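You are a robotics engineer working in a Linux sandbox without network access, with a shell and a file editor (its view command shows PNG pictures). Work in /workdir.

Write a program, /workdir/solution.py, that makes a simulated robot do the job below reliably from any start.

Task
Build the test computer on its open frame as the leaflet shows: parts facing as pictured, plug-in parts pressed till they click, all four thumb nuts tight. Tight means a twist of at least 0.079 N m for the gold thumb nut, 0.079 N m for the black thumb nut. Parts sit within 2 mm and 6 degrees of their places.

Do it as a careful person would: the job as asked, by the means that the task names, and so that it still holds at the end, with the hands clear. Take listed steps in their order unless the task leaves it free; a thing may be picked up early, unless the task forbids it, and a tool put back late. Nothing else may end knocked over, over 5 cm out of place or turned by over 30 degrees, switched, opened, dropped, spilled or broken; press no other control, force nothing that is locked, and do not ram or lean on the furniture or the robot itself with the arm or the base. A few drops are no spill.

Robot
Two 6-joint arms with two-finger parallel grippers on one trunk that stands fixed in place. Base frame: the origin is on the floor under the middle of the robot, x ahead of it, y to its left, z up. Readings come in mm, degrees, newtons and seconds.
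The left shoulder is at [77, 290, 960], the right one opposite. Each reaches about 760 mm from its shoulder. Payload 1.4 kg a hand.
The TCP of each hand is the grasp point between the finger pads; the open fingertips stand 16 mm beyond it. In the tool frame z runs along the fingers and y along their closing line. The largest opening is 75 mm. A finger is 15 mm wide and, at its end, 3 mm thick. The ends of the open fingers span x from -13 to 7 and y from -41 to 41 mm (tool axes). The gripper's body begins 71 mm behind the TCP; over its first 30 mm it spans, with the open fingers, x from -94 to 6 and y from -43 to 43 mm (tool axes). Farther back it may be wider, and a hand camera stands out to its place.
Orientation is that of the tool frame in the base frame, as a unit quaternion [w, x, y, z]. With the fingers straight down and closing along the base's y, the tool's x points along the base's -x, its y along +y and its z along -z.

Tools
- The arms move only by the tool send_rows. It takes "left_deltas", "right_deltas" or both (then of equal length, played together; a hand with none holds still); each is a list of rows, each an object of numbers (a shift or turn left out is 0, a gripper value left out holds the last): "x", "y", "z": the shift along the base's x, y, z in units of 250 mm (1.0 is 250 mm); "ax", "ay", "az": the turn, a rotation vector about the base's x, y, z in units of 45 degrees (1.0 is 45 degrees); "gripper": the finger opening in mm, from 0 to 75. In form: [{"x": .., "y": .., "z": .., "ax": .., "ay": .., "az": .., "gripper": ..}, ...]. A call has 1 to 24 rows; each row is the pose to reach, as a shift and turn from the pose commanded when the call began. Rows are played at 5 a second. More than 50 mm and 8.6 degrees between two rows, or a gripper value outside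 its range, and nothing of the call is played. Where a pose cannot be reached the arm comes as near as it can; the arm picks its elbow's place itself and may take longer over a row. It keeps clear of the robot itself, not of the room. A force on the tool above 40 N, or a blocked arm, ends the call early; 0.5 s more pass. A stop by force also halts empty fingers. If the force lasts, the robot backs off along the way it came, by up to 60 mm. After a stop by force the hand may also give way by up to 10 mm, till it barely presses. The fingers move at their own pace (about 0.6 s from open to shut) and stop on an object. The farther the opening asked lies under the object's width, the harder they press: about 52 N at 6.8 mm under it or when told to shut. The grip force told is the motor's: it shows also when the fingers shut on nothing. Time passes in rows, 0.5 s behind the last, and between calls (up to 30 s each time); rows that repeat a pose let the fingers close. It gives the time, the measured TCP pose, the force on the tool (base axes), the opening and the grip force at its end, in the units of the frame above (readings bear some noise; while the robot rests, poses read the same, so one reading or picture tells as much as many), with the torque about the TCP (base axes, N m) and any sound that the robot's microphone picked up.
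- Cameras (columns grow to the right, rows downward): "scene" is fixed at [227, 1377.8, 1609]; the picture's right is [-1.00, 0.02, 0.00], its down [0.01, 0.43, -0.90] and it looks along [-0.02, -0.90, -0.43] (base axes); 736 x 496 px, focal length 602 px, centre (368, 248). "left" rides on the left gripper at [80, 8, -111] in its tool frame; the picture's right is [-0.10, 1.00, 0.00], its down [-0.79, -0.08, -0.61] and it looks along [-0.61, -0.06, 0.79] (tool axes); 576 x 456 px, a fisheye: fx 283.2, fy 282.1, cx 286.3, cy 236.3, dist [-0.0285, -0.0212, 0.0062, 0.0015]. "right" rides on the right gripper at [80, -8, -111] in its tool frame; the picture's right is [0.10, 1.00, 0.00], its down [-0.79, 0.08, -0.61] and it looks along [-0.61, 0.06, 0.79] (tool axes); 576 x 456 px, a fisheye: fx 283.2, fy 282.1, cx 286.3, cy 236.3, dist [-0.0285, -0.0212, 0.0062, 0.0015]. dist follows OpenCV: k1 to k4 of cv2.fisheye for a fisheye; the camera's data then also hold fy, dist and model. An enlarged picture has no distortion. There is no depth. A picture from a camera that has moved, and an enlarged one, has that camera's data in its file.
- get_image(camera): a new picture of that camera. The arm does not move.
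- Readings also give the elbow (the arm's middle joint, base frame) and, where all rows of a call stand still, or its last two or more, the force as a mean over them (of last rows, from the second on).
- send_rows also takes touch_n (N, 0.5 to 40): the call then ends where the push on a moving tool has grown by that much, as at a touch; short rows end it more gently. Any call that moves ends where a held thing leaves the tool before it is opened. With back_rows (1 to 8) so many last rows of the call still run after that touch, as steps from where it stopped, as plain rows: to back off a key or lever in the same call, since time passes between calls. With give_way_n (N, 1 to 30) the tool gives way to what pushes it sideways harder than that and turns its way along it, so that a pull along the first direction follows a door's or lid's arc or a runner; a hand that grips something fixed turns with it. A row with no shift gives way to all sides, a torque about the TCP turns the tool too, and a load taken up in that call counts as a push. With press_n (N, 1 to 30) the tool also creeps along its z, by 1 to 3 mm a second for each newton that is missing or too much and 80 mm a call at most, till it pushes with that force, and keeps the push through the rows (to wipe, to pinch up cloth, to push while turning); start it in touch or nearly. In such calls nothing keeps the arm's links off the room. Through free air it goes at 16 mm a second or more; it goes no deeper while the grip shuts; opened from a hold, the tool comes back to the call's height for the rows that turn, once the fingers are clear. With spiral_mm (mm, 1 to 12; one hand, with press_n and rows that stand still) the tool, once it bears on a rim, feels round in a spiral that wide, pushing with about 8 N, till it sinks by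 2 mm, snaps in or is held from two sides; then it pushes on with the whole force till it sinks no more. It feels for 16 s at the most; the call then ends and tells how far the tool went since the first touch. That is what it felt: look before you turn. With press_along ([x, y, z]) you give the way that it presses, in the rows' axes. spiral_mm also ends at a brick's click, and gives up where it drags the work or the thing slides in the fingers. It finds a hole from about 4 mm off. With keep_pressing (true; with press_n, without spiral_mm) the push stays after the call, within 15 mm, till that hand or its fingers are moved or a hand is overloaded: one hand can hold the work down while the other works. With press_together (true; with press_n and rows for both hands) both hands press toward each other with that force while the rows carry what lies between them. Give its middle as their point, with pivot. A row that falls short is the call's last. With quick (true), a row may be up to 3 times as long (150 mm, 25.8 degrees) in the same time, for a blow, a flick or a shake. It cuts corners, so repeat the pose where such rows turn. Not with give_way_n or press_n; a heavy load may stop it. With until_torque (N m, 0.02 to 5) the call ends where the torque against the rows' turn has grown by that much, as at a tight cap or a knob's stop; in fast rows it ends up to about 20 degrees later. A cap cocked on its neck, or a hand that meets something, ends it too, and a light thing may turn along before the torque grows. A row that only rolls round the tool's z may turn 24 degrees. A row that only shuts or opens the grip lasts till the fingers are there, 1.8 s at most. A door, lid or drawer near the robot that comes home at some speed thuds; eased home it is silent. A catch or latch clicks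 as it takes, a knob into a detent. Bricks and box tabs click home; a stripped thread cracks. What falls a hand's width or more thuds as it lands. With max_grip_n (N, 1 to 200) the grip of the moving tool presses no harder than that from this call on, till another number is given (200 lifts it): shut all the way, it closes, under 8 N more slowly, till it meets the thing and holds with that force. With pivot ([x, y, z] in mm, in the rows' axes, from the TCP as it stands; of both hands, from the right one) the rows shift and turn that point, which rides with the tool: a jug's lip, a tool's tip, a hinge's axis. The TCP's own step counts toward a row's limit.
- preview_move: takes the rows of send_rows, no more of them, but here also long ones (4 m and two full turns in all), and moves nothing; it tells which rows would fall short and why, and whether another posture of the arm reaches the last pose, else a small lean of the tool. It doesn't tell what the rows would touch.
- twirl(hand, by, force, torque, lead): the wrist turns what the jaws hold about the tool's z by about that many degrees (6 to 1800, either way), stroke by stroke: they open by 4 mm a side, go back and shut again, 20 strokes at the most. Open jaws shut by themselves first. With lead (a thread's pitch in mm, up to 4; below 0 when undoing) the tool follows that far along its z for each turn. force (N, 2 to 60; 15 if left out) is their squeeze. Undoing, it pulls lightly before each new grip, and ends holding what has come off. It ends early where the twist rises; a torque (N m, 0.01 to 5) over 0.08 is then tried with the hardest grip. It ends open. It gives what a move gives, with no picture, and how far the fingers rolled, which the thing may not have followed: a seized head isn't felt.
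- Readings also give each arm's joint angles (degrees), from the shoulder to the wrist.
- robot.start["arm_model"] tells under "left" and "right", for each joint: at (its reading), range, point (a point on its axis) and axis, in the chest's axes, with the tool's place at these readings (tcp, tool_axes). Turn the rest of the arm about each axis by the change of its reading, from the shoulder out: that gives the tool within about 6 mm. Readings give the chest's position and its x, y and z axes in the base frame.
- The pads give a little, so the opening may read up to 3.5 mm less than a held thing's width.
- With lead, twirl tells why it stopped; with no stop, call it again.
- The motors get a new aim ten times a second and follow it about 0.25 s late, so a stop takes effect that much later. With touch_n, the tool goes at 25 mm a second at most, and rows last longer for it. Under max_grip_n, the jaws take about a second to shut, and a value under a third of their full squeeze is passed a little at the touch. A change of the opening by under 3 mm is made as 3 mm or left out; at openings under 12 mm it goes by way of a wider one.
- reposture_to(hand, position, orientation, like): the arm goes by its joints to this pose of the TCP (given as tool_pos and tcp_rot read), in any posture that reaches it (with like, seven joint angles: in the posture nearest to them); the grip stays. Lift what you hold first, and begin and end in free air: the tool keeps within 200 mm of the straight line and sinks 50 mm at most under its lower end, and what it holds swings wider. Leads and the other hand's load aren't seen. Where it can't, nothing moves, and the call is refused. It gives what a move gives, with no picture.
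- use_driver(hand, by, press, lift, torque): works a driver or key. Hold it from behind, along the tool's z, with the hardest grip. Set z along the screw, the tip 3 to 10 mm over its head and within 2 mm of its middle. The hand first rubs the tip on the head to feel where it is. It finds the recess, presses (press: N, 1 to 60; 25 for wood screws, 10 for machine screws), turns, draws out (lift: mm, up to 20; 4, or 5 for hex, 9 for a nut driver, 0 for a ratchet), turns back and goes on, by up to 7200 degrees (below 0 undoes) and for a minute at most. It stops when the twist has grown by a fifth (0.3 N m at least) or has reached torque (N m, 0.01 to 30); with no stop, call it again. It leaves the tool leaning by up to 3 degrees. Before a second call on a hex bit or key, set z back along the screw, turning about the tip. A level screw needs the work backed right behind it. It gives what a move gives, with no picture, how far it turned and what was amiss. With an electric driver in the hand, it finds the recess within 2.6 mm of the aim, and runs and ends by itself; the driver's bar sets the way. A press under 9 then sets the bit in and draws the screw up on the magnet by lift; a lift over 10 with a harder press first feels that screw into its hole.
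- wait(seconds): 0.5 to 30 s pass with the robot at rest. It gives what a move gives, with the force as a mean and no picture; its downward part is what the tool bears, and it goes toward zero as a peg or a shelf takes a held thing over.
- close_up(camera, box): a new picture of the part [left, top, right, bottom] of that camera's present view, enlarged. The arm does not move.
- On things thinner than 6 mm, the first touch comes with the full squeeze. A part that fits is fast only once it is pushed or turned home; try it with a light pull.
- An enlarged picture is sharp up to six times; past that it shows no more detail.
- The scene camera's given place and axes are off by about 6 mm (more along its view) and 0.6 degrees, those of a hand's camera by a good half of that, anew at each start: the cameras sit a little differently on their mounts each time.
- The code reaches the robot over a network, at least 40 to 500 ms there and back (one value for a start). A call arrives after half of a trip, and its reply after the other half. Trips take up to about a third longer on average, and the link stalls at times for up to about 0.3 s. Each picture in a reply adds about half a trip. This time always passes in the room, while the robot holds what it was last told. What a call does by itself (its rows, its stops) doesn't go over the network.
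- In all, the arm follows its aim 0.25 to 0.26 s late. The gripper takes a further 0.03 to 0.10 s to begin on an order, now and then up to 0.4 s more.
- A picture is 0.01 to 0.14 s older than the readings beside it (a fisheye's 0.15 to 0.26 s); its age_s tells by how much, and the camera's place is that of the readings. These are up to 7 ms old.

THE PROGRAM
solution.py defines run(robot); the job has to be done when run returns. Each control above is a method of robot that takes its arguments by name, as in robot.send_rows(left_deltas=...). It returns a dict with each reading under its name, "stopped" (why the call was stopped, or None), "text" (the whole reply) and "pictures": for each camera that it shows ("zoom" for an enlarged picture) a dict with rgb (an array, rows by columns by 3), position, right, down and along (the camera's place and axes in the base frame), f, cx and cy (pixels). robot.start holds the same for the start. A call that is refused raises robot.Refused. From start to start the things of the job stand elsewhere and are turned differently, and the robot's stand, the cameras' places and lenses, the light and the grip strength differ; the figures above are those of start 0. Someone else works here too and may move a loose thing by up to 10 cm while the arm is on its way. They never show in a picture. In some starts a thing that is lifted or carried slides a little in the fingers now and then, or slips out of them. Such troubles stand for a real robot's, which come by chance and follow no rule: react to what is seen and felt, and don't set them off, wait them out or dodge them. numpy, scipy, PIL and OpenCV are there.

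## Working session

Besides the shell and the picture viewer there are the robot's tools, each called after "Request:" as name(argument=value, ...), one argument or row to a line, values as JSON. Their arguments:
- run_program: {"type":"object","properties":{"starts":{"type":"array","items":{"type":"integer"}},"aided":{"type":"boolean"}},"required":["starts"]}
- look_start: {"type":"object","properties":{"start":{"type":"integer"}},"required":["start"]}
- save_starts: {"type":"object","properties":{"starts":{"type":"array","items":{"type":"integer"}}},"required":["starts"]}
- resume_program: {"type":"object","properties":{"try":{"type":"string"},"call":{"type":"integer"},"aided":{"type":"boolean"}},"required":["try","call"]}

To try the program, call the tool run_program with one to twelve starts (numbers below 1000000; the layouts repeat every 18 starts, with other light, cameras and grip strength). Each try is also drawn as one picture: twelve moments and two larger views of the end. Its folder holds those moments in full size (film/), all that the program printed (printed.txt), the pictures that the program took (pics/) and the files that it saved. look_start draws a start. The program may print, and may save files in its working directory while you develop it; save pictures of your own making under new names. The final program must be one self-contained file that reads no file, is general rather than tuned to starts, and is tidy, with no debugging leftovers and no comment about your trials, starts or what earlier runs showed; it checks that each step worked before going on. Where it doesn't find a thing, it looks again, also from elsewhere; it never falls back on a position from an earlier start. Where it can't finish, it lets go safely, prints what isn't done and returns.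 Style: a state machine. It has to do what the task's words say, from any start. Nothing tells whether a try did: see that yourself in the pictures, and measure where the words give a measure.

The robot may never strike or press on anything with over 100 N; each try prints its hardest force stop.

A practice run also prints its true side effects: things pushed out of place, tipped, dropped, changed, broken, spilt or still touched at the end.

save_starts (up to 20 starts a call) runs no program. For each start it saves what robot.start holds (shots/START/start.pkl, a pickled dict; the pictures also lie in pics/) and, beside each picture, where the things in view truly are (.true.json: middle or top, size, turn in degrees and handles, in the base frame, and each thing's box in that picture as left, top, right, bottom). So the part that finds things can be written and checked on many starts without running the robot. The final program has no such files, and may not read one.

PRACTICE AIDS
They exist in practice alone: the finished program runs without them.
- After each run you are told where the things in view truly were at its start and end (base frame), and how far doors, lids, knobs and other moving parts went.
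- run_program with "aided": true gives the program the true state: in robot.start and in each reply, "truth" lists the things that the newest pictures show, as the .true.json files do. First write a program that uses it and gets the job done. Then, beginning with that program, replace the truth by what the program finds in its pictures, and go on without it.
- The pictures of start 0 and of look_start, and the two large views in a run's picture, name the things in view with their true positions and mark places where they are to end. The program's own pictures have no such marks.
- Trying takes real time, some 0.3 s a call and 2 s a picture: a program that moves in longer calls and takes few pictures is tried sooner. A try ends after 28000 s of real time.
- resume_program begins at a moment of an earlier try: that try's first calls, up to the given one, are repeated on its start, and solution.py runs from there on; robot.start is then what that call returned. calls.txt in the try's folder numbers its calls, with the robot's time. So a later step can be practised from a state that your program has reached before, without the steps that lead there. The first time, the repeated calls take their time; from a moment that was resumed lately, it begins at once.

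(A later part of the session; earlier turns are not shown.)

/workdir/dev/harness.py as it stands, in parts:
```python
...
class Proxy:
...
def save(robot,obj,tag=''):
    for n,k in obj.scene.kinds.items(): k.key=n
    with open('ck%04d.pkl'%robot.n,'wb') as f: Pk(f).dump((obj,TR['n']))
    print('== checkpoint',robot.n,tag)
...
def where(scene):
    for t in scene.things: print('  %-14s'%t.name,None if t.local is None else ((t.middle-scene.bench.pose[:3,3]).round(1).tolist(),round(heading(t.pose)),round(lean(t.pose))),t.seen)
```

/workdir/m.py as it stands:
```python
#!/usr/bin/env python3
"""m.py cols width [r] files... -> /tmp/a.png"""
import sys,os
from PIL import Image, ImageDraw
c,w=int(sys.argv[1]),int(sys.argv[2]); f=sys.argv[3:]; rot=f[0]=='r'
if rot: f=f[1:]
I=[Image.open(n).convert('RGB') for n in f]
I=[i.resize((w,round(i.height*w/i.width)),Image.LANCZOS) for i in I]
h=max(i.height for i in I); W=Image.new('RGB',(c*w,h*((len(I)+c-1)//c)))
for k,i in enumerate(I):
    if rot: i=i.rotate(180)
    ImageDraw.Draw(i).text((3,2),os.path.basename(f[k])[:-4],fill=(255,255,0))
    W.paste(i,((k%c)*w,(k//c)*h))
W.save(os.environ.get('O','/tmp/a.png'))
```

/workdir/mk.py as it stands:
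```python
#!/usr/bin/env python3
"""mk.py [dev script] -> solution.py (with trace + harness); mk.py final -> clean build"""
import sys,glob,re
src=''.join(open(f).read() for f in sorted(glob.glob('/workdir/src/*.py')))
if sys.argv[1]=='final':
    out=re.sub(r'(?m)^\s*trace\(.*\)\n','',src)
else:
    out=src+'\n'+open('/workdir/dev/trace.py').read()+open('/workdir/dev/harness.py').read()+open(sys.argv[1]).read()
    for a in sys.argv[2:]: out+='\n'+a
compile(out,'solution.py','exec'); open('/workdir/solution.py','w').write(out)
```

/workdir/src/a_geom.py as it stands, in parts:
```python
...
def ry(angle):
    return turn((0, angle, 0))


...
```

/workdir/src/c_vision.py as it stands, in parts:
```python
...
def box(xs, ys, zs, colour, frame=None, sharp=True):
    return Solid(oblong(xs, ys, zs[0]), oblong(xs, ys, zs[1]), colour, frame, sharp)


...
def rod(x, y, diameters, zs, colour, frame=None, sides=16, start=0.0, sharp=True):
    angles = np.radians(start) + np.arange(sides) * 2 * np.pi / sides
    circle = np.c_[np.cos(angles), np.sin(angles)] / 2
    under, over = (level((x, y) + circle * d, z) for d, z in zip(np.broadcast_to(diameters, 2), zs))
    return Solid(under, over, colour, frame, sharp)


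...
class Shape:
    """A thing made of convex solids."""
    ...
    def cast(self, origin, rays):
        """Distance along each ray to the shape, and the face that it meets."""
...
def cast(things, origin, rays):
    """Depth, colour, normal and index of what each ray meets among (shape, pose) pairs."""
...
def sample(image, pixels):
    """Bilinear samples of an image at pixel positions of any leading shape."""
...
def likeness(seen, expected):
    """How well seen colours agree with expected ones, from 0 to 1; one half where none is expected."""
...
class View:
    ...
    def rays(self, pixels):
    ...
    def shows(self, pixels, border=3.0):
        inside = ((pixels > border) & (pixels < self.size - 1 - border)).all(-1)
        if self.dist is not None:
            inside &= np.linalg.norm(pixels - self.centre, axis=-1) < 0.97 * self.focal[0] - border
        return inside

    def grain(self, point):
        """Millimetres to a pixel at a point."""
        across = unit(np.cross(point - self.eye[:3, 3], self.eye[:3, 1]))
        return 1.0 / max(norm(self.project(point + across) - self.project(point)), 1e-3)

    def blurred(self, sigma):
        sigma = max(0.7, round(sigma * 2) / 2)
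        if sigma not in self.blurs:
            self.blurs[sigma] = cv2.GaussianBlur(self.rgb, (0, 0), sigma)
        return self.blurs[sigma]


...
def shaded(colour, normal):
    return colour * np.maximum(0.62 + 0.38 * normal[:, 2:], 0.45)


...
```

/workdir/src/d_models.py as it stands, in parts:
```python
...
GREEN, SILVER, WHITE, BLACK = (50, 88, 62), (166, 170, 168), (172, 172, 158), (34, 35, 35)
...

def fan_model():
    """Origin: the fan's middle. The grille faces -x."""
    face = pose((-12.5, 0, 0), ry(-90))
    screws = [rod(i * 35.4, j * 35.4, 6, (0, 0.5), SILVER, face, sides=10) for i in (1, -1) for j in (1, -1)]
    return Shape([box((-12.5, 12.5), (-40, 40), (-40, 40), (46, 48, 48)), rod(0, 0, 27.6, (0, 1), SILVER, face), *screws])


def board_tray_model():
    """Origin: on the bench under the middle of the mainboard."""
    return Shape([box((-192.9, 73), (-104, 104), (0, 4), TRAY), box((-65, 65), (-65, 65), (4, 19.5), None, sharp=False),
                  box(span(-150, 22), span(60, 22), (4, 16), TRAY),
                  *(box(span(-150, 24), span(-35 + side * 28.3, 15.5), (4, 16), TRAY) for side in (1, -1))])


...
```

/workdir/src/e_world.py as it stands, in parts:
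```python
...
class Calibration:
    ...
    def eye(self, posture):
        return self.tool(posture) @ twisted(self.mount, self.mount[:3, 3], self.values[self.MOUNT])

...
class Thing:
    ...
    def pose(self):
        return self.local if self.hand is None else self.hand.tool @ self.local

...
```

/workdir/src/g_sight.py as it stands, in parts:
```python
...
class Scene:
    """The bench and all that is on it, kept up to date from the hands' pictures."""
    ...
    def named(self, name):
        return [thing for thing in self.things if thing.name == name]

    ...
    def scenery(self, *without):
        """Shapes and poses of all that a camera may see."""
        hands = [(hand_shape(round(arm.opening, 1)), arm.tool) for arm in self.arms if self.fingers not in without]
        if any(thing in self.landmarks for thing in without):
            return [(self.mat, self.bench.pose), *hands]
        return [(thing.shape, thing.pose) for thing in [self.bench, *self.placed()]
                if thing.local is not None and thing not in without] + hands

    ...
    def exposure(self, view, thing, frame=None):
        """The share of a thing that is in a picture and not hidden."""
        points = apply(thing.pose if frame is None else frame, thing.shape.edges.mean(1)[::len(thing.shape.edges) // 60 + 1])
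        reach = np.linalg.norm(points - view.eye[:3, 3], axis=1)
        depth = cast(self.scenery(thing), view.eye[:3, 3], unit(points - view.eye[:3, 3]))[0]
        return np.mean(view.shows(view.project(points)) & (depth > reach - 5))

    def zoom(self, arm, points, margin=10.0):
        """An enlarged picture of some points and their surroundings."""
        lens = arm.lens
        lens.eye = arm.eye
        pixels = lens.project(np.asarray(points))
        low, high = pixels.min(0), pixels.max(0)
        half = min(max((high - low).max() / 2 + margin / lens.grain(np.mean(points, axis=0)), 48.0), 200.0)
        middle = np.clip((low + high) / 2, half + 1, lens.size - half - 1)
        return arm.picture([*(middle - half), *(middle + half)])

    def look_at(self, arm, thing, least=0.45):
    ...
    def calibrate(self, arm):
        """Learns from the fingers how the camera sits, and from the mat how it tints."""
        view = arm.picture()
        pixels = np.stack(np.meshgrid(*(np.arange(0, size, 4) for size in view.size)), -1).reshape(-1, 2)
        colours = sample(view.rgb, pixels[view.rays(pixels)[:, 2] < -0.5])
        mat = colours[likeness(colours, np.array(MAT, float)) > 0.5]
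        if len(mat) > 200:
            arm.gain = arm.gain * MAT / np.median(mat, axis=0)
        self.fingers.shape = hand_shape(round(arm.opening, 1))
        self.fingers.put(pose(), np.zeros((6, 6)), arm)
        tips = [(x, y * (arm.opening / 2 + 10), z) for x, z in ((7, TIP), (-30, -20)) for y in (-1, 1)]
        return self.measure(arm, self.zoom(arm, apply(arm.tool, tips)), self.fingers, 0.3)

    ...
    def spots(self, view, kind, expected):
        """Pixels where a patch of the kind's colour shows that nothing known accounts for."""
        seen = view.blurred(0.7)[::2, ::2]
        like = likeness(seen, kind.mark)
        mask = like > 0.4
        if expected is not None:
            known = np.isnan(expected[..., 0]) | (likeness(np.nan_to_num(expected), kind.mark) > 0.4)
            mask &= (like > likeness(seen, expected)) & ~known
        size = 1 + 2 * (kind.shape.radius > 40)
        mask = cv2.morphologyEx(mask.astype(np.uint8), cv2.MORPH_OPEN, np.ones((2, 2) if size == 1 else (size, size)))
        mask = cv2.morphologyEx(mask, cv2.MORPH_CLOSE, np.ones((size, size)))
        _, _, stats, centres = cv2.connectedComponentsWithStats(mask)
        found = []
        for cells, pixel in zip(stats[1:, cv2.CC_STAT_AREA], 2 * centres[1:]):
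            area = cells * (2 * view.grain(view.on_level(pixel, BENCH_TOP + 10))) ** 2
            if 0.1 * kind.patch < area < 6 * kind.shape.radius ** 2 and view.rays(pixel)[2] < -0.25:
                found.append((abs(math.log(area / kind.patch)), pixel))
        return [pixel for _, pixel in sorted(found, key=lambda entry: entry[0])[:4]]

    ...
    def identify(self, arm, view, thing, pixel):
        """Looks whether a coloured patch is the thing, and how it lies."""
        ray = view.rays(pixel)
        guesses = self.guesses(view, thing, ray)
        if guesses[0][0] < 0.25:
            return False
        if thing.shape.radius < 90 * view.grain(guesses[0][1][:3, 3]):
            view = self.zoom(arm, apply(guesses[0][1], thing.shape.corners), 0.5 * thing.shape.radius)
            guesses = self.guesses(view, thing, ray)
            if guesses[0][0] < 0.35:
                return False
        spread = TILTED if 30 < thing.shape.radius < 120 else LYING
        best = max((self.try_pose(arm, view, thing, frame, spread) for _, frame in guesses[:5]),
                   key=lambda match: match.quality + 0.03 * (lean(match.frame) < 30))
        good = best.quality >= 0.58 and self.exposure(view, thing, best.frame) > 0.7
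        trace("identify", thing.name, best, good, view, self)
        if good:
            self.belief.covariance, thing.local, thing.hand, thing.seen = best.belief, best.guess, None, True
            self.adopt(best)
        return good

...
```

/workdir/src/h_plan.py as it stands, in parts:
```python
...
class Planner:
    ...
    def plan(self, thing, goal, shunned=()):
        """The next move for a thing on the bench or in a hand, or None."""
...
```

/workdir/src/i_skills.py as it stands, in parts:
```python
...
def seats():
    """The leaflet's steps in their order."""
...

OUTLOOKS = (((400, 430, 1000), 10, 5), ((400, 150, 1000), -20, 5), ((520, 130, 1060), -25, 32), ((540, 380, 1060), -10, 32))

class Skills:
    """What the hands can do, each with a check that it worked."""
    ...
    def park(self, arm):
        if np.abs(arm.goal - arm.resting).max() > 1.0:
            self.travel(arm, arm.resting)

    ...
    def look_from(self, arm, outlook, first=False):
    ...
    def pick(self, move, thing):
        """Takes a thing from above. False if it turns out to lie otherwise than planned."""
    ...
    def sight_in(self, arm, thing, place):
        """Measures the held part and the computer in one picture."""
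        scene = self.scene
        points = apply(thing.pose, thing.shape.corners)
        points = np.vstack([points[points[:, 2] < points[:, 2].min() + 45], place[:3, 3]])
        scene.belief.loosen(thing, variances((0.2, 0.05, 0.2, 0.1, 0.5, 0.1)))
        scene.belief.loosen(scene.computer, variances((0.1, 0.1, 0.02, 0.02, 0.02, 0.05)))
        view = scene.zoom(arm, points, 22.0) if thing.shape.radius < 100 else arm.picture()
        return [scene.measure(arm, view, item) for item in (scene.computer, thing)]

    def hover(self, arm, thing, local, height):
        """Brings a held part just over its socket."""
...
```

Request:
run_program(
  starts=[10,0],
)

```text
start 10: the program ran to its end; ended at 61 s after 62 calls; force stops 0; side effects: none; picture: runs/023_start10/film.png
truly, at the start (base frame, mm): open test frame middle [507.0, 146.0, 756.0], turned -88.0 degrees; bare mainboard middle [515.0, 395.0, 776.0], turned -90.0 degrees; desktop processor middle [365.0, 455.0, 758.0], turned -90.0 degrees; contact frame middle [365.0, 360.0, 759.0], turned -90.0 degrees; gold thumb nut middle [434.0, 0.0, 747.0], turned -12.0 degrees; black thumb nut middle [321.0, 263.0, 747.0], turned -99.0 degrees; purple memory module middle [349.0, -110.0, 760.0], turned -90.0 degrees; gold thumb nut middle [364.0, 230.0, 747.0], turned -158.0 degrees; black thumb nut middle [362.0, 23.0, 747.0], turned 85.0 degrees; purple memory module middle [390.0, -110.0, 760.0], turned -90.0 degrees; chipset heat sink middle [312.0, 23.0, 749.0], turned -159.0 degrees; start button module middle [341.0, 128.0, 748.0], turned -52.0 degrees; plug-in power module middle [370.0, -227.0, 763.0], turned -90.0 degrees; tower cooler middle [577.0, -315.0, 767.0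], turned 15.0 degrees; cooler fan middle [507.0, -39.0, 784.0], turned -54.0 degrees; slim graphics card middle [515.0, -230.0, 783.0], turned -90.0 degrees
truly, at the end (base frame, mm): open test frame middle [507.0, 146.0, 756.0], turned -88.0 degrees; bare mainboard middle [515.0, 395.0, 776.0], turned -90.0 degrees; desktop processor middle [365.0, 455.0, 758.0], turned -90.0 degrees; contact frame middle [365.0, 360.0, 759.0], turned -90.0 degrees; gold thumb nut middle [434.0, 0.0, 747.0], turned -12.0 degrees; black thumb nut middle [321.0, 263.0, 747.0], turned -99.0 degrees; gold thumb nut middle [364.0, 230.0, 747.0], turned -158.0 degrees; purple memory module middle [390.0, -110.0, 760.0], turned -90.0 degrees; tower cooler middle [577.0, -315.0, 767.0], turned 15.0 degrees; cooler fan middle [507.0, -39.0, 784.0], turned -54.0 degrees; slim graphics card middle [515.0, -230.0, 783.0], turned -90.0 degrees; test drive middle [495.0, -173.0, 794.0], turned -90.0 degrees; yellow power lead middle [528.0, -420.0, 743.0]; yellow power plug middle [621.0, -392.0, 745.0], turned -90.0 degrees; yellow power plug middle [621.0, -448.0, 745.0], turned -90.0 degrees
t     ok  q0.66 s0.78 c0.57 n103 su1.4 tw[-0.5 -0.6 -1.3  0.5  0.6 -2.4] @[332.7 -14.1 738.8]
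016 meas cooler        BAD q0.16 s0.07 c0.34 n564 su1.2 tw[-6.1 -0.8 -0.5 -0.3  0.4  0.1] @[ 529.3 -117.8  743.4]
017 meas fan           BAD q0.23 s0.26 c0.21 n214 su1.8 tw[-2.1  3.1 -0.8  0.6 -2.7 -0.1] @[ 420.4 -113.5  783.2]
018 iden cooler        BAD q0.55 s0.49 c0.61 n132 su3.3 tw[ 2.4  6.5  3.3  0.3 -0.4 31.1] @[ 541.  -310.5  809.3]
019 iden fan           ok  q0.78 s0.85 c0.72 n298 su1.0 tw[ 1.4 -5.5 -0.8 -0.5  0.1 -1.9] @[481.5 -75.3 783.2]
020 meas fingers       ok  q0.76 s0.79 c0.74 n380 su2.2 tw[ 5.1 -0.2 -3.9 -0.2 -0.2  0. ] @[ 379.3 -457.8  996.4]
021 meas tray          ok  q0.71 s0.72 c0.70 n407 su2.4 tw[-4.1 24.9  9.2  2.6  2.5  0.3] @[477.4 385.3 770.9]
022 meas card          ok  q0.62 s0.66 c0.58 n624 su2.5 tw[-1.8 -1.6  0.2 -1.4  0.4  0.1] @[ 483.7 -276.5  744.4]
023 meas power module  ok  q0.79 s0.78 c0.80 n341 su1.1 tw[ 0.5  0.5 -1.3 -0.3 -0.1 -0. ] @[ 341.1 -263.5  742.7]
024 meas tray          ok  q0.70 s0.69 c0.71 n357 su3.1 tw[ 4.7 -2.7 -1.6 -0.1  0.3  0. ] @[489.7 355.6 737.5]
025 meas memory        ok  q0.73 s0.75 c0.71 n442 su0.4 tw[-0.2 -0.   0.2  0.1  0.2  0.1] @[ 318.3 -146.7  744.2]
026 meas memory        ok  q0.66 s0.62 c0.70 n444 su0.4 tw[ 0.  -0.1  0.2 -0.   0.9  0. ] @[ 361.3 -146.8  744.2]
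027 meas drive         ok  q0.71 s0.68 c0.75 n381 su0.7 tw[-0.3 -0.2  0.2  0.5  0.3  0.2] @[ 465.3 -209.4  744.2]
028 iden cooler        ok  q0.76 s0.75 c0.76 n453 su2.9 tw[-10.7 -10.6  -1.2   0.4  -0.1  -6. ] @[ 537.9 -314.2  804.7]
  mainboard      ([-0.9, 0.6, 34.8], 0, 0) True
  processor      ([-151.0, 60.5, 18.4], 0, 0) True
  contact frame  ([-151.1, -34.4, 19.5], 0, 2) True
  memory         ([-166.2, -505.0, 20.6], 0, 4) True
  memory         ([-125.1, -505.0, 20.6], 0, 3) True
  power module   ([-145.1, -621.8, 22.7], 0, 0) True
  drive          ([-20.1, -568.1, 54.1], 0, 1) True
  card           ([-0.8, -625.6, 42.9], 0, 2) True
  cooler         ([62.6, -711.1, 25.3], -76, 118) True
  fan            ([-4.1, -434.7, 42.7], 36, 0) True
  frame          ([-9.8, -247.4, 16.3], 2, 0) True
  heat sink      ([-203.9, -371.9, 8.9], 21, 0) True
  gold nut       ([-152.1, -165.2, 7.5], -5, 0) True
  gold nut       ([-81.4, -395.2, 7.5], 8, 0) True
  button         ([-175.2, -266.3, 7.9], -144, 90) True
  black nut      ([-194.2, -132.0, 7.5], -11, 0) True
  black nut      ([-153.1, -372.2, 7.5], -1, 0) True
92.48965859413147
== checkpoint 62

start 0: the program ran to its end; ended at 80 s after 79 calls; force stops 0; side effects: none; picture: runs/023_start0/film.png
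truly, at the start (base frame, mm): open test frame middle [518.0, 145.0, 756.0], turned -87.0 degrees; bare mainboard middle [565.0, 395.0, 776.0], turned -90.0 degrees; desktop processor middle [410.0, 455.0, 758.0], turned -95.0 degrees; contact frame middle [436.0, 363.0, 757.0], turned -90.0 degrees; gold thumb nut middle [363.0, 226.0, 747.0], turned -22.0 degrees; black thumb nut middle [397.0, -7.0, 747.0], turned 172.0 degrees; purple memory module middle [399.0, -110.0, 760.0], turned -90.0 degrees; gold thumb nut middle [361.0, -50.0, 747.0], turned 178.0 degrees; black thumb nut middle [647.0, 142.0, 747.0], turned -165.0 degrees; purple memory module middle [440.0, -110.0, 760.0], turned -90.0 degrees; chipset heat sink middle [366.0, 99.0, 749.0], turned 111.0 degrees; start button module middle [358.0, 32.0, 748.0], turned 87.0 degrees; plug-in power module middle [420.0, -227.0, 763.0], turned -90.0 degrees; tower cooler middle [720.0, -120.0, 767.0], turned 80.0 degrees; cooler fan middle [432.0, -299.0, 755.0], turned -7.0 degrees; slim graphics card middle [565.0, -230.0, 783.0], turned -90.0 degrees
truly, at the end (base frame, mm): open test frame middle [518.0, 145.0, 756.0], turned -87.0 degrees; bare mainboard middle [565.0, 395.0, 776.0], turned -90.0 degrees; desktop processor middle [410.0, 455.0, 758.0], turned -95.0 degrees; contact frame middle [436.0, 363.0, 757.0], turned -90.0 degrees; gold thumb nut middle [363.0, 226.0, 747.0], turned -22.0 degrees; black thumb nut middle [397.0, -7.0, 747.0], turned 172.0 degrees; purple memory module middle [399.0, -110.0, 760.0], turned -90.0 degrees; gold thumb nut middle [361.0, -50.0, 747.0], turned 178.0 degrees; black thumb nut middle [647.0, 142.0, 747.0], turned -165.0 degrees; purple memory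 module middle [440.0, -110.0, 760.0], turned -90.0 degrees; chipset heat sink middle [366.0, 99.0, 749.0], turned 111.0 degrees; start button module middle [358.0, 32.0, 748.0], turned 87.0 degrees; plug-in power module middle [420.0, -227.0, 763.0], turned -90.0 degrees; tower cooler middle [720.0, -120.0, 767.0], turned 80.0 degrees; cooler fan middle [432.0, -299.0, 755.0], turned -7.0 degrees; slim graphics card middle [565.0, -230.0, 783.0], turned -90.0 degrees
1.8 -287.5  742.5]
025 meas memory        ok  q0.77 s0.77 c0.78 n476 su1.4 tw[-0.5  0.9  0.6  0.1 -0.2 -0. ] @[ 364.9 -160.6  744.6]
026 meas memory        ok  q0.69 s0.68 c0.70 n450 su0.5 tw[-0.1  0.2  0.2 -0.1  0.2 -0.1] @[ 408.  -161.4  744.2]
027 meas drive         ok  q0.60 s0.62 c0.59 n535 su1.0 tw[-0.6  0.2 -0.2 -0.1  0.2 -0.1] @[ 511.7 -224.4  743.8]
028 meas power module  ok  q0.53 s0.45 c0.64 n442 su1.0 tw[-0.   0.6  0.3 -0.1  0.2 -0.1] @[ 387.3 -278.1  744.3]
029 meas gold nut      ok  q0.66 s0.72 c0.60 n111 su1.7 tw[-2.7 -0.9 -0.4 -0.6  0.3  1.4] @[ 328.9 -102.1  739.6]
030 meas black nut     ok  q0.65 s0.82 c0.51 n124 su1.5 tw[-1.2 -0.2 -1.3 -0.5  0.4  1.1] @[365.3 -58.2 738.6]
031 iden cooler        BAD q0.56 s0.51 c0.62 n298 su1.5 tw[-7.4 -7.1  2.9  0.2 -0.6  6.6] @[ 648.1 -165.1  808.2]
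032 iden fan           BAD q0.56 s0.69 c0.46 n263 su0.5 tw[-1.1 -0.8 -0.4  2.4 -0.2  1.8] @[ 400.1 -350.7  753.1]
033 iden fan           BAD q0.34 s0.28 c0.42 n305 su5.1 tw[-17.4  -0.3   0.1   5.8  31.2 -12.9] @[ 648.3 -173.7  753.6]
034 iden fan           BAD q0.19 s0.09 c0.39 n519 su0.7 tw[-0.5 -0.9 -1.2 -0.7 -3.1  2.9] @[ 382.9 -166.9  782.8]
035 iden black nut     BAD q0.19 s0.10 c0.36 n66 su1.2 tw[ 0.8  0.4  0.2 -0.1 -0.   9.5] @[ 402.4 -167.6  750.9]
036 iden black nut     BAD q0.25 s0.17 c0.36 n39 su2.6 tw[ 1.8  0.4  0.2 -0.1 -0.1 22. ] @[ 398.2 -132.3  758.9]
037 iden cooler        ok  q0.58 s0.57 c0.59 n458 su3.2 tw[ -1.9 -11.4   3.7   0.8  -0.3 -24.8] @[ 651.9 -161.   809.2]
038 iden black nut     BAD q0.40 s0.54 c0.29 n15 su5.2 tw[-2.2  6.3  3.2  0.2 -0.1  4.7] @[387.  200.4 761.2]
  mainboard      ([-1.6, 1.5, 34.7], 0, 0) True
  processor      ([-156.1, 61.2, 18.3], -5, 1) True
  contact frame  ([-130.3, -30.5, 17.0], 0, 20) True
  memory         ([-166.2, -504.7, 20.6], 0, 3) True
  memory         ([-125.1, -505.0, 20.7], 0, 3) True
  power module   ([-145.0, -621.4, 22.9], 0, 0) True
  drive          ([-20.3, -567.9, 54.0], 0, 0) True
  card           ([-0.5, -624.0, 42.4], 0, 0) True
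  cooler         ([156.5, -512.3, 28.0], -12, 118) True
  fan            None False
  frame          ([-50.5, -246.6, 16.3], 3, 0) True
  heat sink      ([-200.2, -291.4, 10.1], 118, 90) True
  gold nut       ([-200.3, -167.5, 7.5], 0, 0) True
  gold nut       ([-203.1, -445.3, 7.5], 2, 1) True
  button         ([-205.0, -362.2, 7.9], -2, 90) True
  black nut      ([-167.0, -402.0, 7.4], 5, 1) True
  black nut      None False
130.02182030677795
== checkpoint 79
```

```bash
cd /workdir && head -24 runs/023_start0/printed.txt | cut -c1-130; f=$(grep -E "iden (heat|fan|cooler)" runs/023_start0/printed.txt | cut -c1-3 | sed 's#^#runs/023_start0/m#; s#$#.jpg#'); echo $f; ./m.py 4 430 $f
```

```text
001 meas fingers       ok  q0.69 s0.79 c0.61 n317 su1.8 tw[ 2.  -0.4 -4.5  0.3  0.   0.2] @[402.7 429.9 995.5]
002 meas tray          ok  q0.63 s0.64 c0.63 n489 su3.6 tw[40.4 51.1  6.   0.3 -3.  -2.9] @[574.  391.9 748.9]
003 meas mainboard     ok  q0.64 s0.64 c0.63 n444 su3.2 tw[-2.1  1.2 -2.3 -0.2  0.2 -0.1] @[530.3 344.7 759.3]
004 meas contact frame ok  q0.77 s0.73 c0.83 n676 su4.1 tw[19.4  3.9 -3.5  0.4 20.3  0.1] @[400.6 312.4 752.7]
005 meas processor     ok  q0.80 s0.80 c0.81 n639 su2.2 tw[-7.   0.4 -0.4  0.6 -0.4 -4.6] @[375.5 403.9 755.6]
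006 iden frame         ok  q0.73 s0.70 c0.75 n687 su2.2 tw[ -0.8 -23.3   0.2   0.1   0.3   5.3] @[481.   96.  740.3]
007 iden heat sink     ok  q0.61 s0.58 c0.64 n198 su2.1 tw[-1.6 -3.1  0.3  0.1 -0.2  7. ] @[323.4  47.3 750.3]
008 iden gold nut      ok  q0.65 s0.70 c0.61 n90 su1.6 tw[-0.4 -1.7  0.5  0.3  0.5  1.4] @[328.4 176.2 740.6]
009 meas tray          ok  q0.66 s0.61 c0.71 n570 su1.9 tw[ 6.8 -1.6 -2.2 -0.5  0.3 -0.2] @[539.1 341.5 737.5]
010 meas gold nut      ok  q0.60 s0.58 c0.63 n100 su2.5 tw[ 4.9 -0.8  0.4  0.2  0.4  1.7] @[333.8 175.8 740.4]
011 iden button        BAD q0.62 s0.72 c0.53 n44 su6.0 tw[  3.4 -13.7  -0.2  -0.1   0.3 -14.4] @[ 497.6 -279.5  751.8]
012 iden button        ok  q0.74 s0.77 c0.71 n206 su3.0 tw[ 1.2 -3.3 -7.   0.7 -0.1 -4.7] @[329.2 -29.1 740.9]
013 iden gold nut      ok  q0.59 s0.64 c0.54 n111 su1.7 tw[-1.2 -2.1 -3.  -0.2 -0.  -2.1] @[ 331.8 -101.8  737. ]
014 iden black nut     ok  q0.58 s0.72 c0.48 n129 su1.8 tw[ 0.2 -0.8 -3.5 -0.4  0.1  0.6] @[368.1 -59.1 736.5]
015 meas cooler        BAD q0.15 s0.11 c0.19 n566 su1.0 tw[-2.   2.3 -3.2 -0.1  0.   0.2] @[ 580.5 -129.3  740.8]
016 meas fan           BAD q0.19 s0.16 c0.23 n481 su3.9 tw[ 1.9  3.2 -1.8  0.3 -7.4  0. ] @[ 471.2 -128.3  782.2]
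017 iden cooler        BAD q0.56 s0.51 c0.61 n440 su1.2 tw[ 0.7  6.4 -1.  -0.1 -0.3 -1.7] @[ 659.  -156.4  804.5]
018 iden fan           BAD q0.65 s0.73 c0.57 n132 su3.1 tw[-11.4  -2.5  -3.7   2.9  -0.    9.2] @[ 410.  -347.1  749.8]
019 iden cooler        BAD q0.55 s0.55 c0.54 n434 su3.1 tw[  7.   12.4  -5.3   0.4  -0.4 -10.2] @[ 655.6 -158.3  800.1]
020 iden fan           BAD q0.32 s0.25 c0.42 n238 su4.5 tw[-3.8  1.8 -8.4 17.  22.7 11.4] @[ 686.3 -155.   745. ]
021 meas fingers       ok  q0.83 s0.83 c0.83 n400 su1.5 tw[ 0.   2.   4.5 -0.1  0.   0.1] @[ 391.3 -479.9 1001.3]
022 meas fingers       ok  q0.60 s0.66 c0.55 n413 su0.5 tw[ 0.  -0.  -0.1 -0.   0.   0. ] @[ 386.8 -202.3  997.2]
023 meas tray          ok  q0.68 s0.66 c0.70 n363 su1.9 tw[33.6 10.6  6.5  1.7 -3.7 -2.3] @[590.1 352.8 766.1]
024 meas card          ok  q0.67 s0.75 c0.60 n521 su1.9 tw[-0.7  1.3 -1.5  0.1  0.  -0.1] @[ 531.8 -287.5  742.5]
runs/023_start0/m007.jpg runs/023_start0/m017.jpg runs/023_start0/m018.jpg runs/023_start0/m019.jpg runs/023_start0/m020.jpg runs/023_start0/m031.jpg runs/023_start0/m032.jpg runs/023_start0/m033.jpg runs/023_start0/m034.jpg runs/023_start0/m037.jpg
```

View /tmp/a.png

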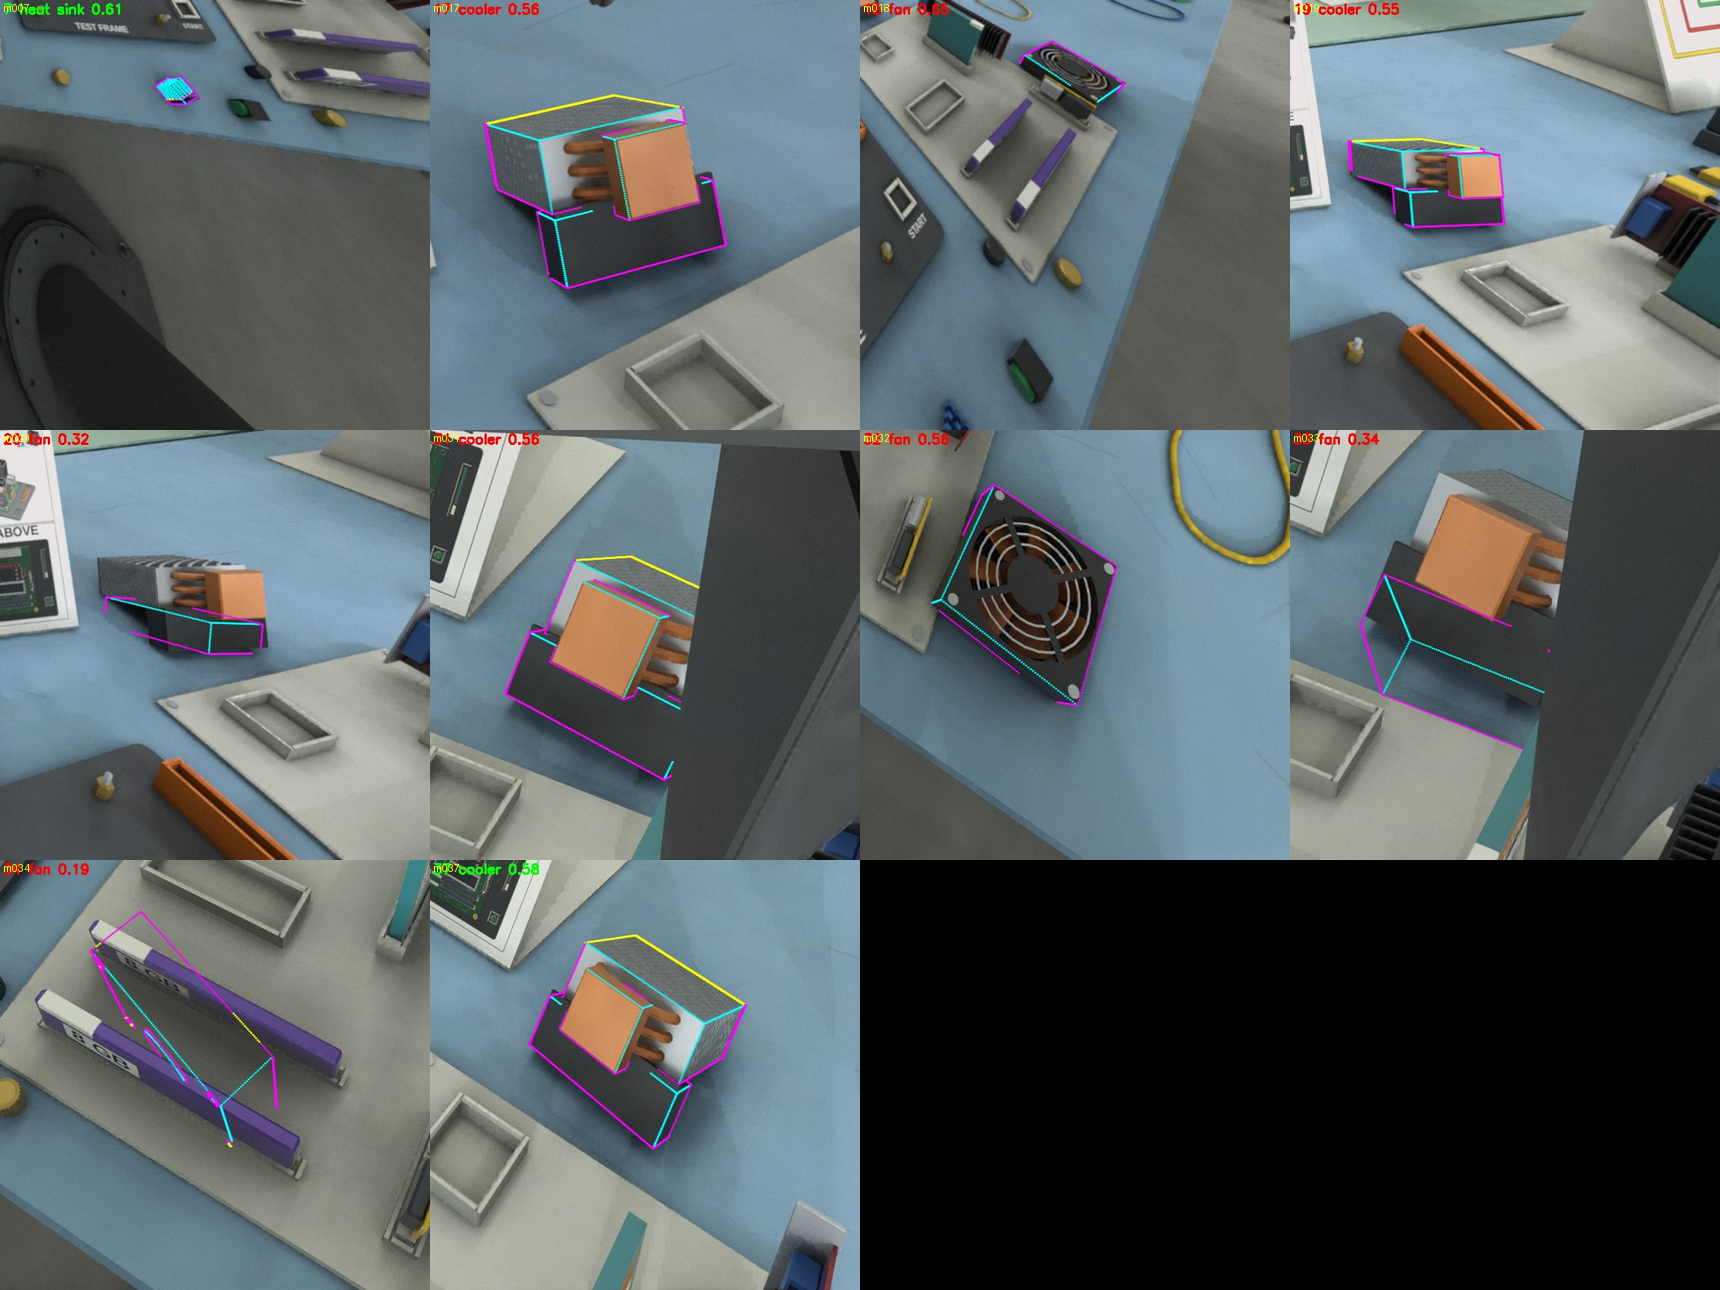

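```bash
cd /workdir && ls runs/023_start0/pics | grep -v json | grep -v zoom | tr '\n' ' '; ./m.py 3 576 r $(ls runs/023_start0/pics/*left.png | grep -v zoom| tail -6)
```

```text
000_left.png 000_right.png 000_scene.png 005_left.png 007_left.png 009_left.png 022_left.png 025_left.png 033_left.png 034_left.png 044_left.png 045_left.png 054_right.png 056_right.png 059_right.png 061_right.png 063_right.png 082_right.png 083_right.png 089_right.png 090_right.png 
```

View /tmp/a.png

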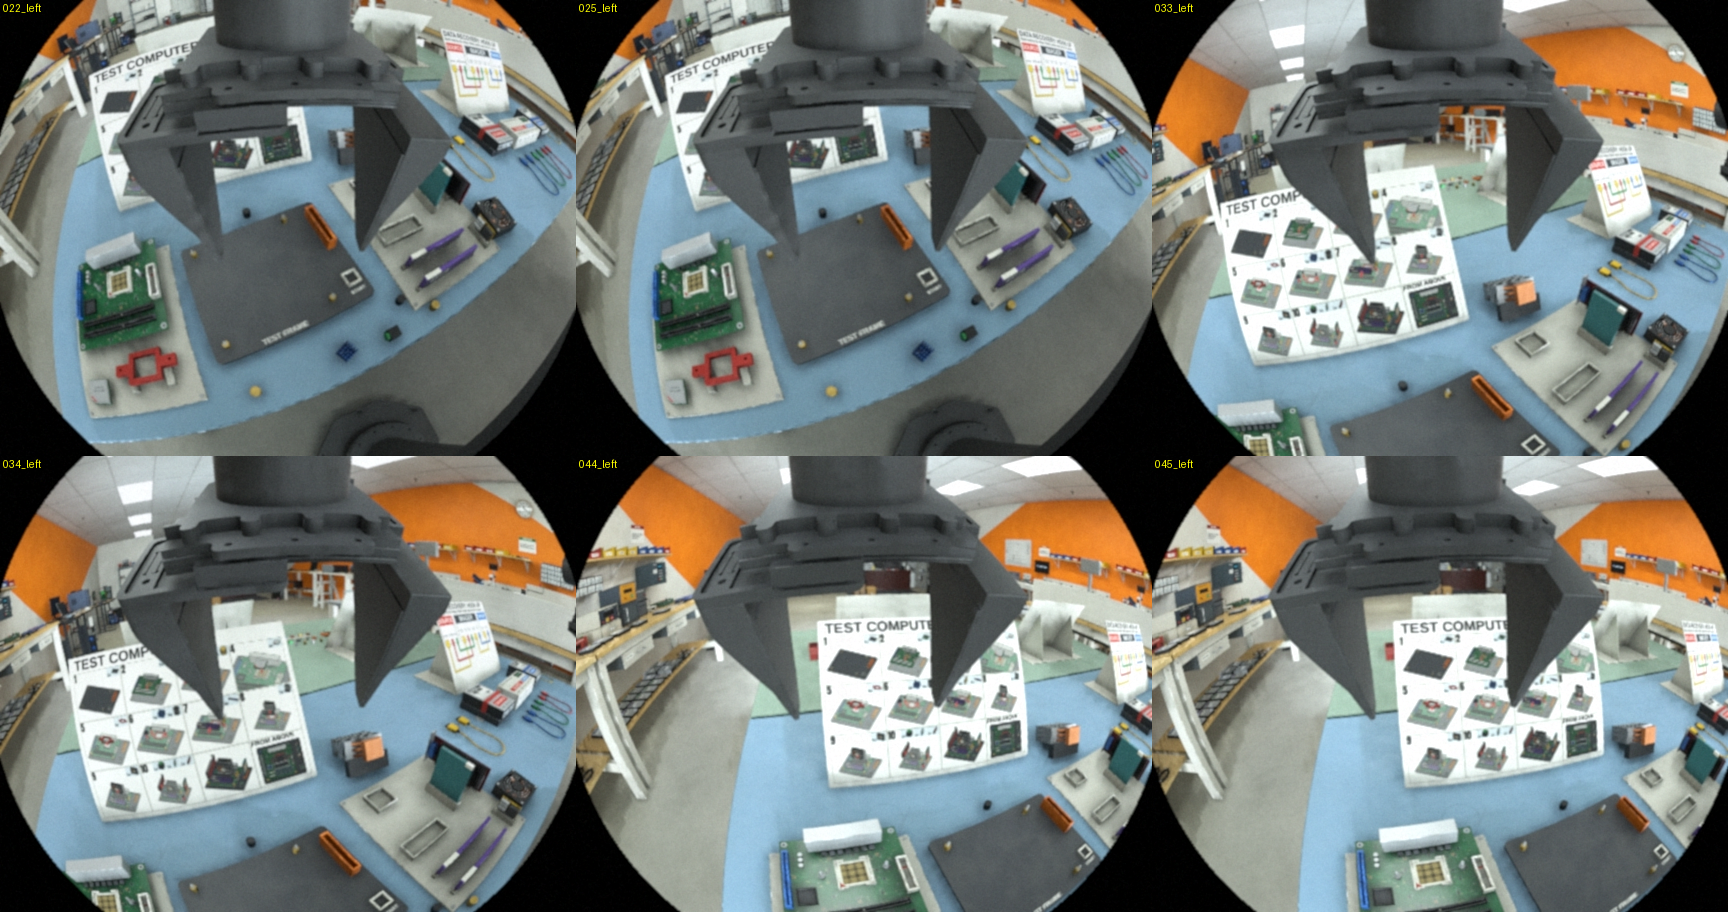

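```bash
cd /workdir && python3 - <<'E'
p='src/d_models.py'; s=open(p).read()
a=s.index('def fan_model():'); b=s.index('def board_tray_model')
s=s[:a]+'''def fan_model():
    """Origin: the fan's middle. The grille with the bright hub faces -x."""
    solids = [box((-12.5, 12.5), (-40, 40), (-40, 40), (46, 48, 48))]
    for side, hub in ((-1, SILVER), (1, (46, 48, 48))):
        face = pose((12.5 * side, 0, 0), ry(90 * side))
        solids += [rod(0, 0, 75, (0, 0.02), None, face, sharp=False), rod(0, 0, 27.6, (0, 0.5), hub, face, sharp=side < 0)]
        solids += [rod(i * 35.4, j * 35.4, 6, (0, 0.05), SILVER, face, sides=10) for i in (1, -1) for j in (1, -1)]
    return Shape(solids)


'''+s[b:]
open(p,'w').write(s)
p='src/g_sight.py'; s=open(p).read()
s=s.replace('''        half = min(max((high - low).max() / 2 + margin / lens.grain(np.mean(points, axis=0)), 48.0), 200.0)
        middle = np.clip((low + high) / 2, half + 1, lens.size - half - 1)
        return arm.picture([*(middle - half), *(middle + half)])
''','''        least = max(48.0 * (lens.rays((low + high) / 2) @ lens.eye[:3, 2]) ** 2, 16.0)
        half = min(max((high - low).max() / 2 + margin / lens.grain(np.mean(points, axis=0)), least), 200.0)
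        middle = np.clip((low + high) / 2, half + 1, lens.size - half - 1)
        return self.picture(arm, [*(middle - half), *(middle + half)])

    def picture(self, arm, box=None):
        """A new picture, with its exposure and tint set by what is known to be in it."""
        view = arm.picture(box)
        if arm.oriented:
            pixels = np.stack(np.meshgrid(*(np.linspace(4, size - 5, 24) for size in view.size)), -1).reshape(-1, 2)
            _, colour, normal, _ = cast(self.scenery(), view.eye[:3, 3], view.rays(pixels))
            expected, seen = shaded(colour, normal), sample(view.blurred(1.5), pixels)
            good = ~np.isnan(expected[:, 0]) & (likeness(seen, expected) > 0.25) & view.shows(pixels)
            if good.sum() > 40:
                view.rgb, view.blurs = view.rgb * np.float32(np.median((expected[good] + 5) / (seen[good] + 5), axis=0)), {}
        return view
''')
s=s.replace('''        view = arm.picture()
        things = sorted''','''        view = self.picture(arm)
        things = sorted''')
s=s.replace('''        like = likeness(seen, kind.mark)
        mask = like > 0.4
        if expected is not None:
''','''        like = likeness(seen, kind.mark)
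        if expected is not None and kind.shape.radius < 20:
            like = np.maximum(like, likeness(seen, 0.75 * kind.mark + 0.25 * expected))
        mask = like > 0.4
        if expected is not None:
''')
s=s.replace("good = best.quality >= 0.58 and self.exposure(view, thing, best.frame) > 0.7","good = best.quality >= (0.56 if thing.shape.radius < 20 else 0.52) and self.exposure(view, thing, best.frame) > 0.65")
open(p,'w').write(s)
p='src/i_skills.py'; s=open(p).read()
s=s.replace("((520, 130, 1060), -25, 32), ((540, 380, 1060), -10, 32))","((500, 130, 1020), -25, 16), ((520, 380, 1020), -15, 16))")
s=s.replace("else arm.picture()","else scene.picture(arm)")
open(p,'w').write(s)
E
cat > dev/y2.py <<'E'
def run(robot):
    robot=Proxy(robot); S=Scene(robot); K=Skills(S); t=time.time()
    for A in S.arms: K.park(A)
    for A in S.arms:
        for o in OUTLOOKS: K.look_from(A,o,True)
    where(S); print(time.time()-t); save(robot,K)
    thing=S.named('mainboard')[0]; seat=seats()[0]; seat.computer=S.computer
    t=time.time(); m=K.planner.plan(thing,seat); print('plan',time.time()-t,m and (m.action,m.arm.side,m.cost,m.opening,(thing.pose@m.grasp).round(2)))
    print(K.pick(m,thing)); save(robot,K)
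    m=K.planner.plan(thing,seat); print(m and m.action)
    K.hover(m.arm,thing,seat.local,seat.rim+2.5); save(robot,K)
E
./mk.py dev/y2.py
```

```text
(no output)
```

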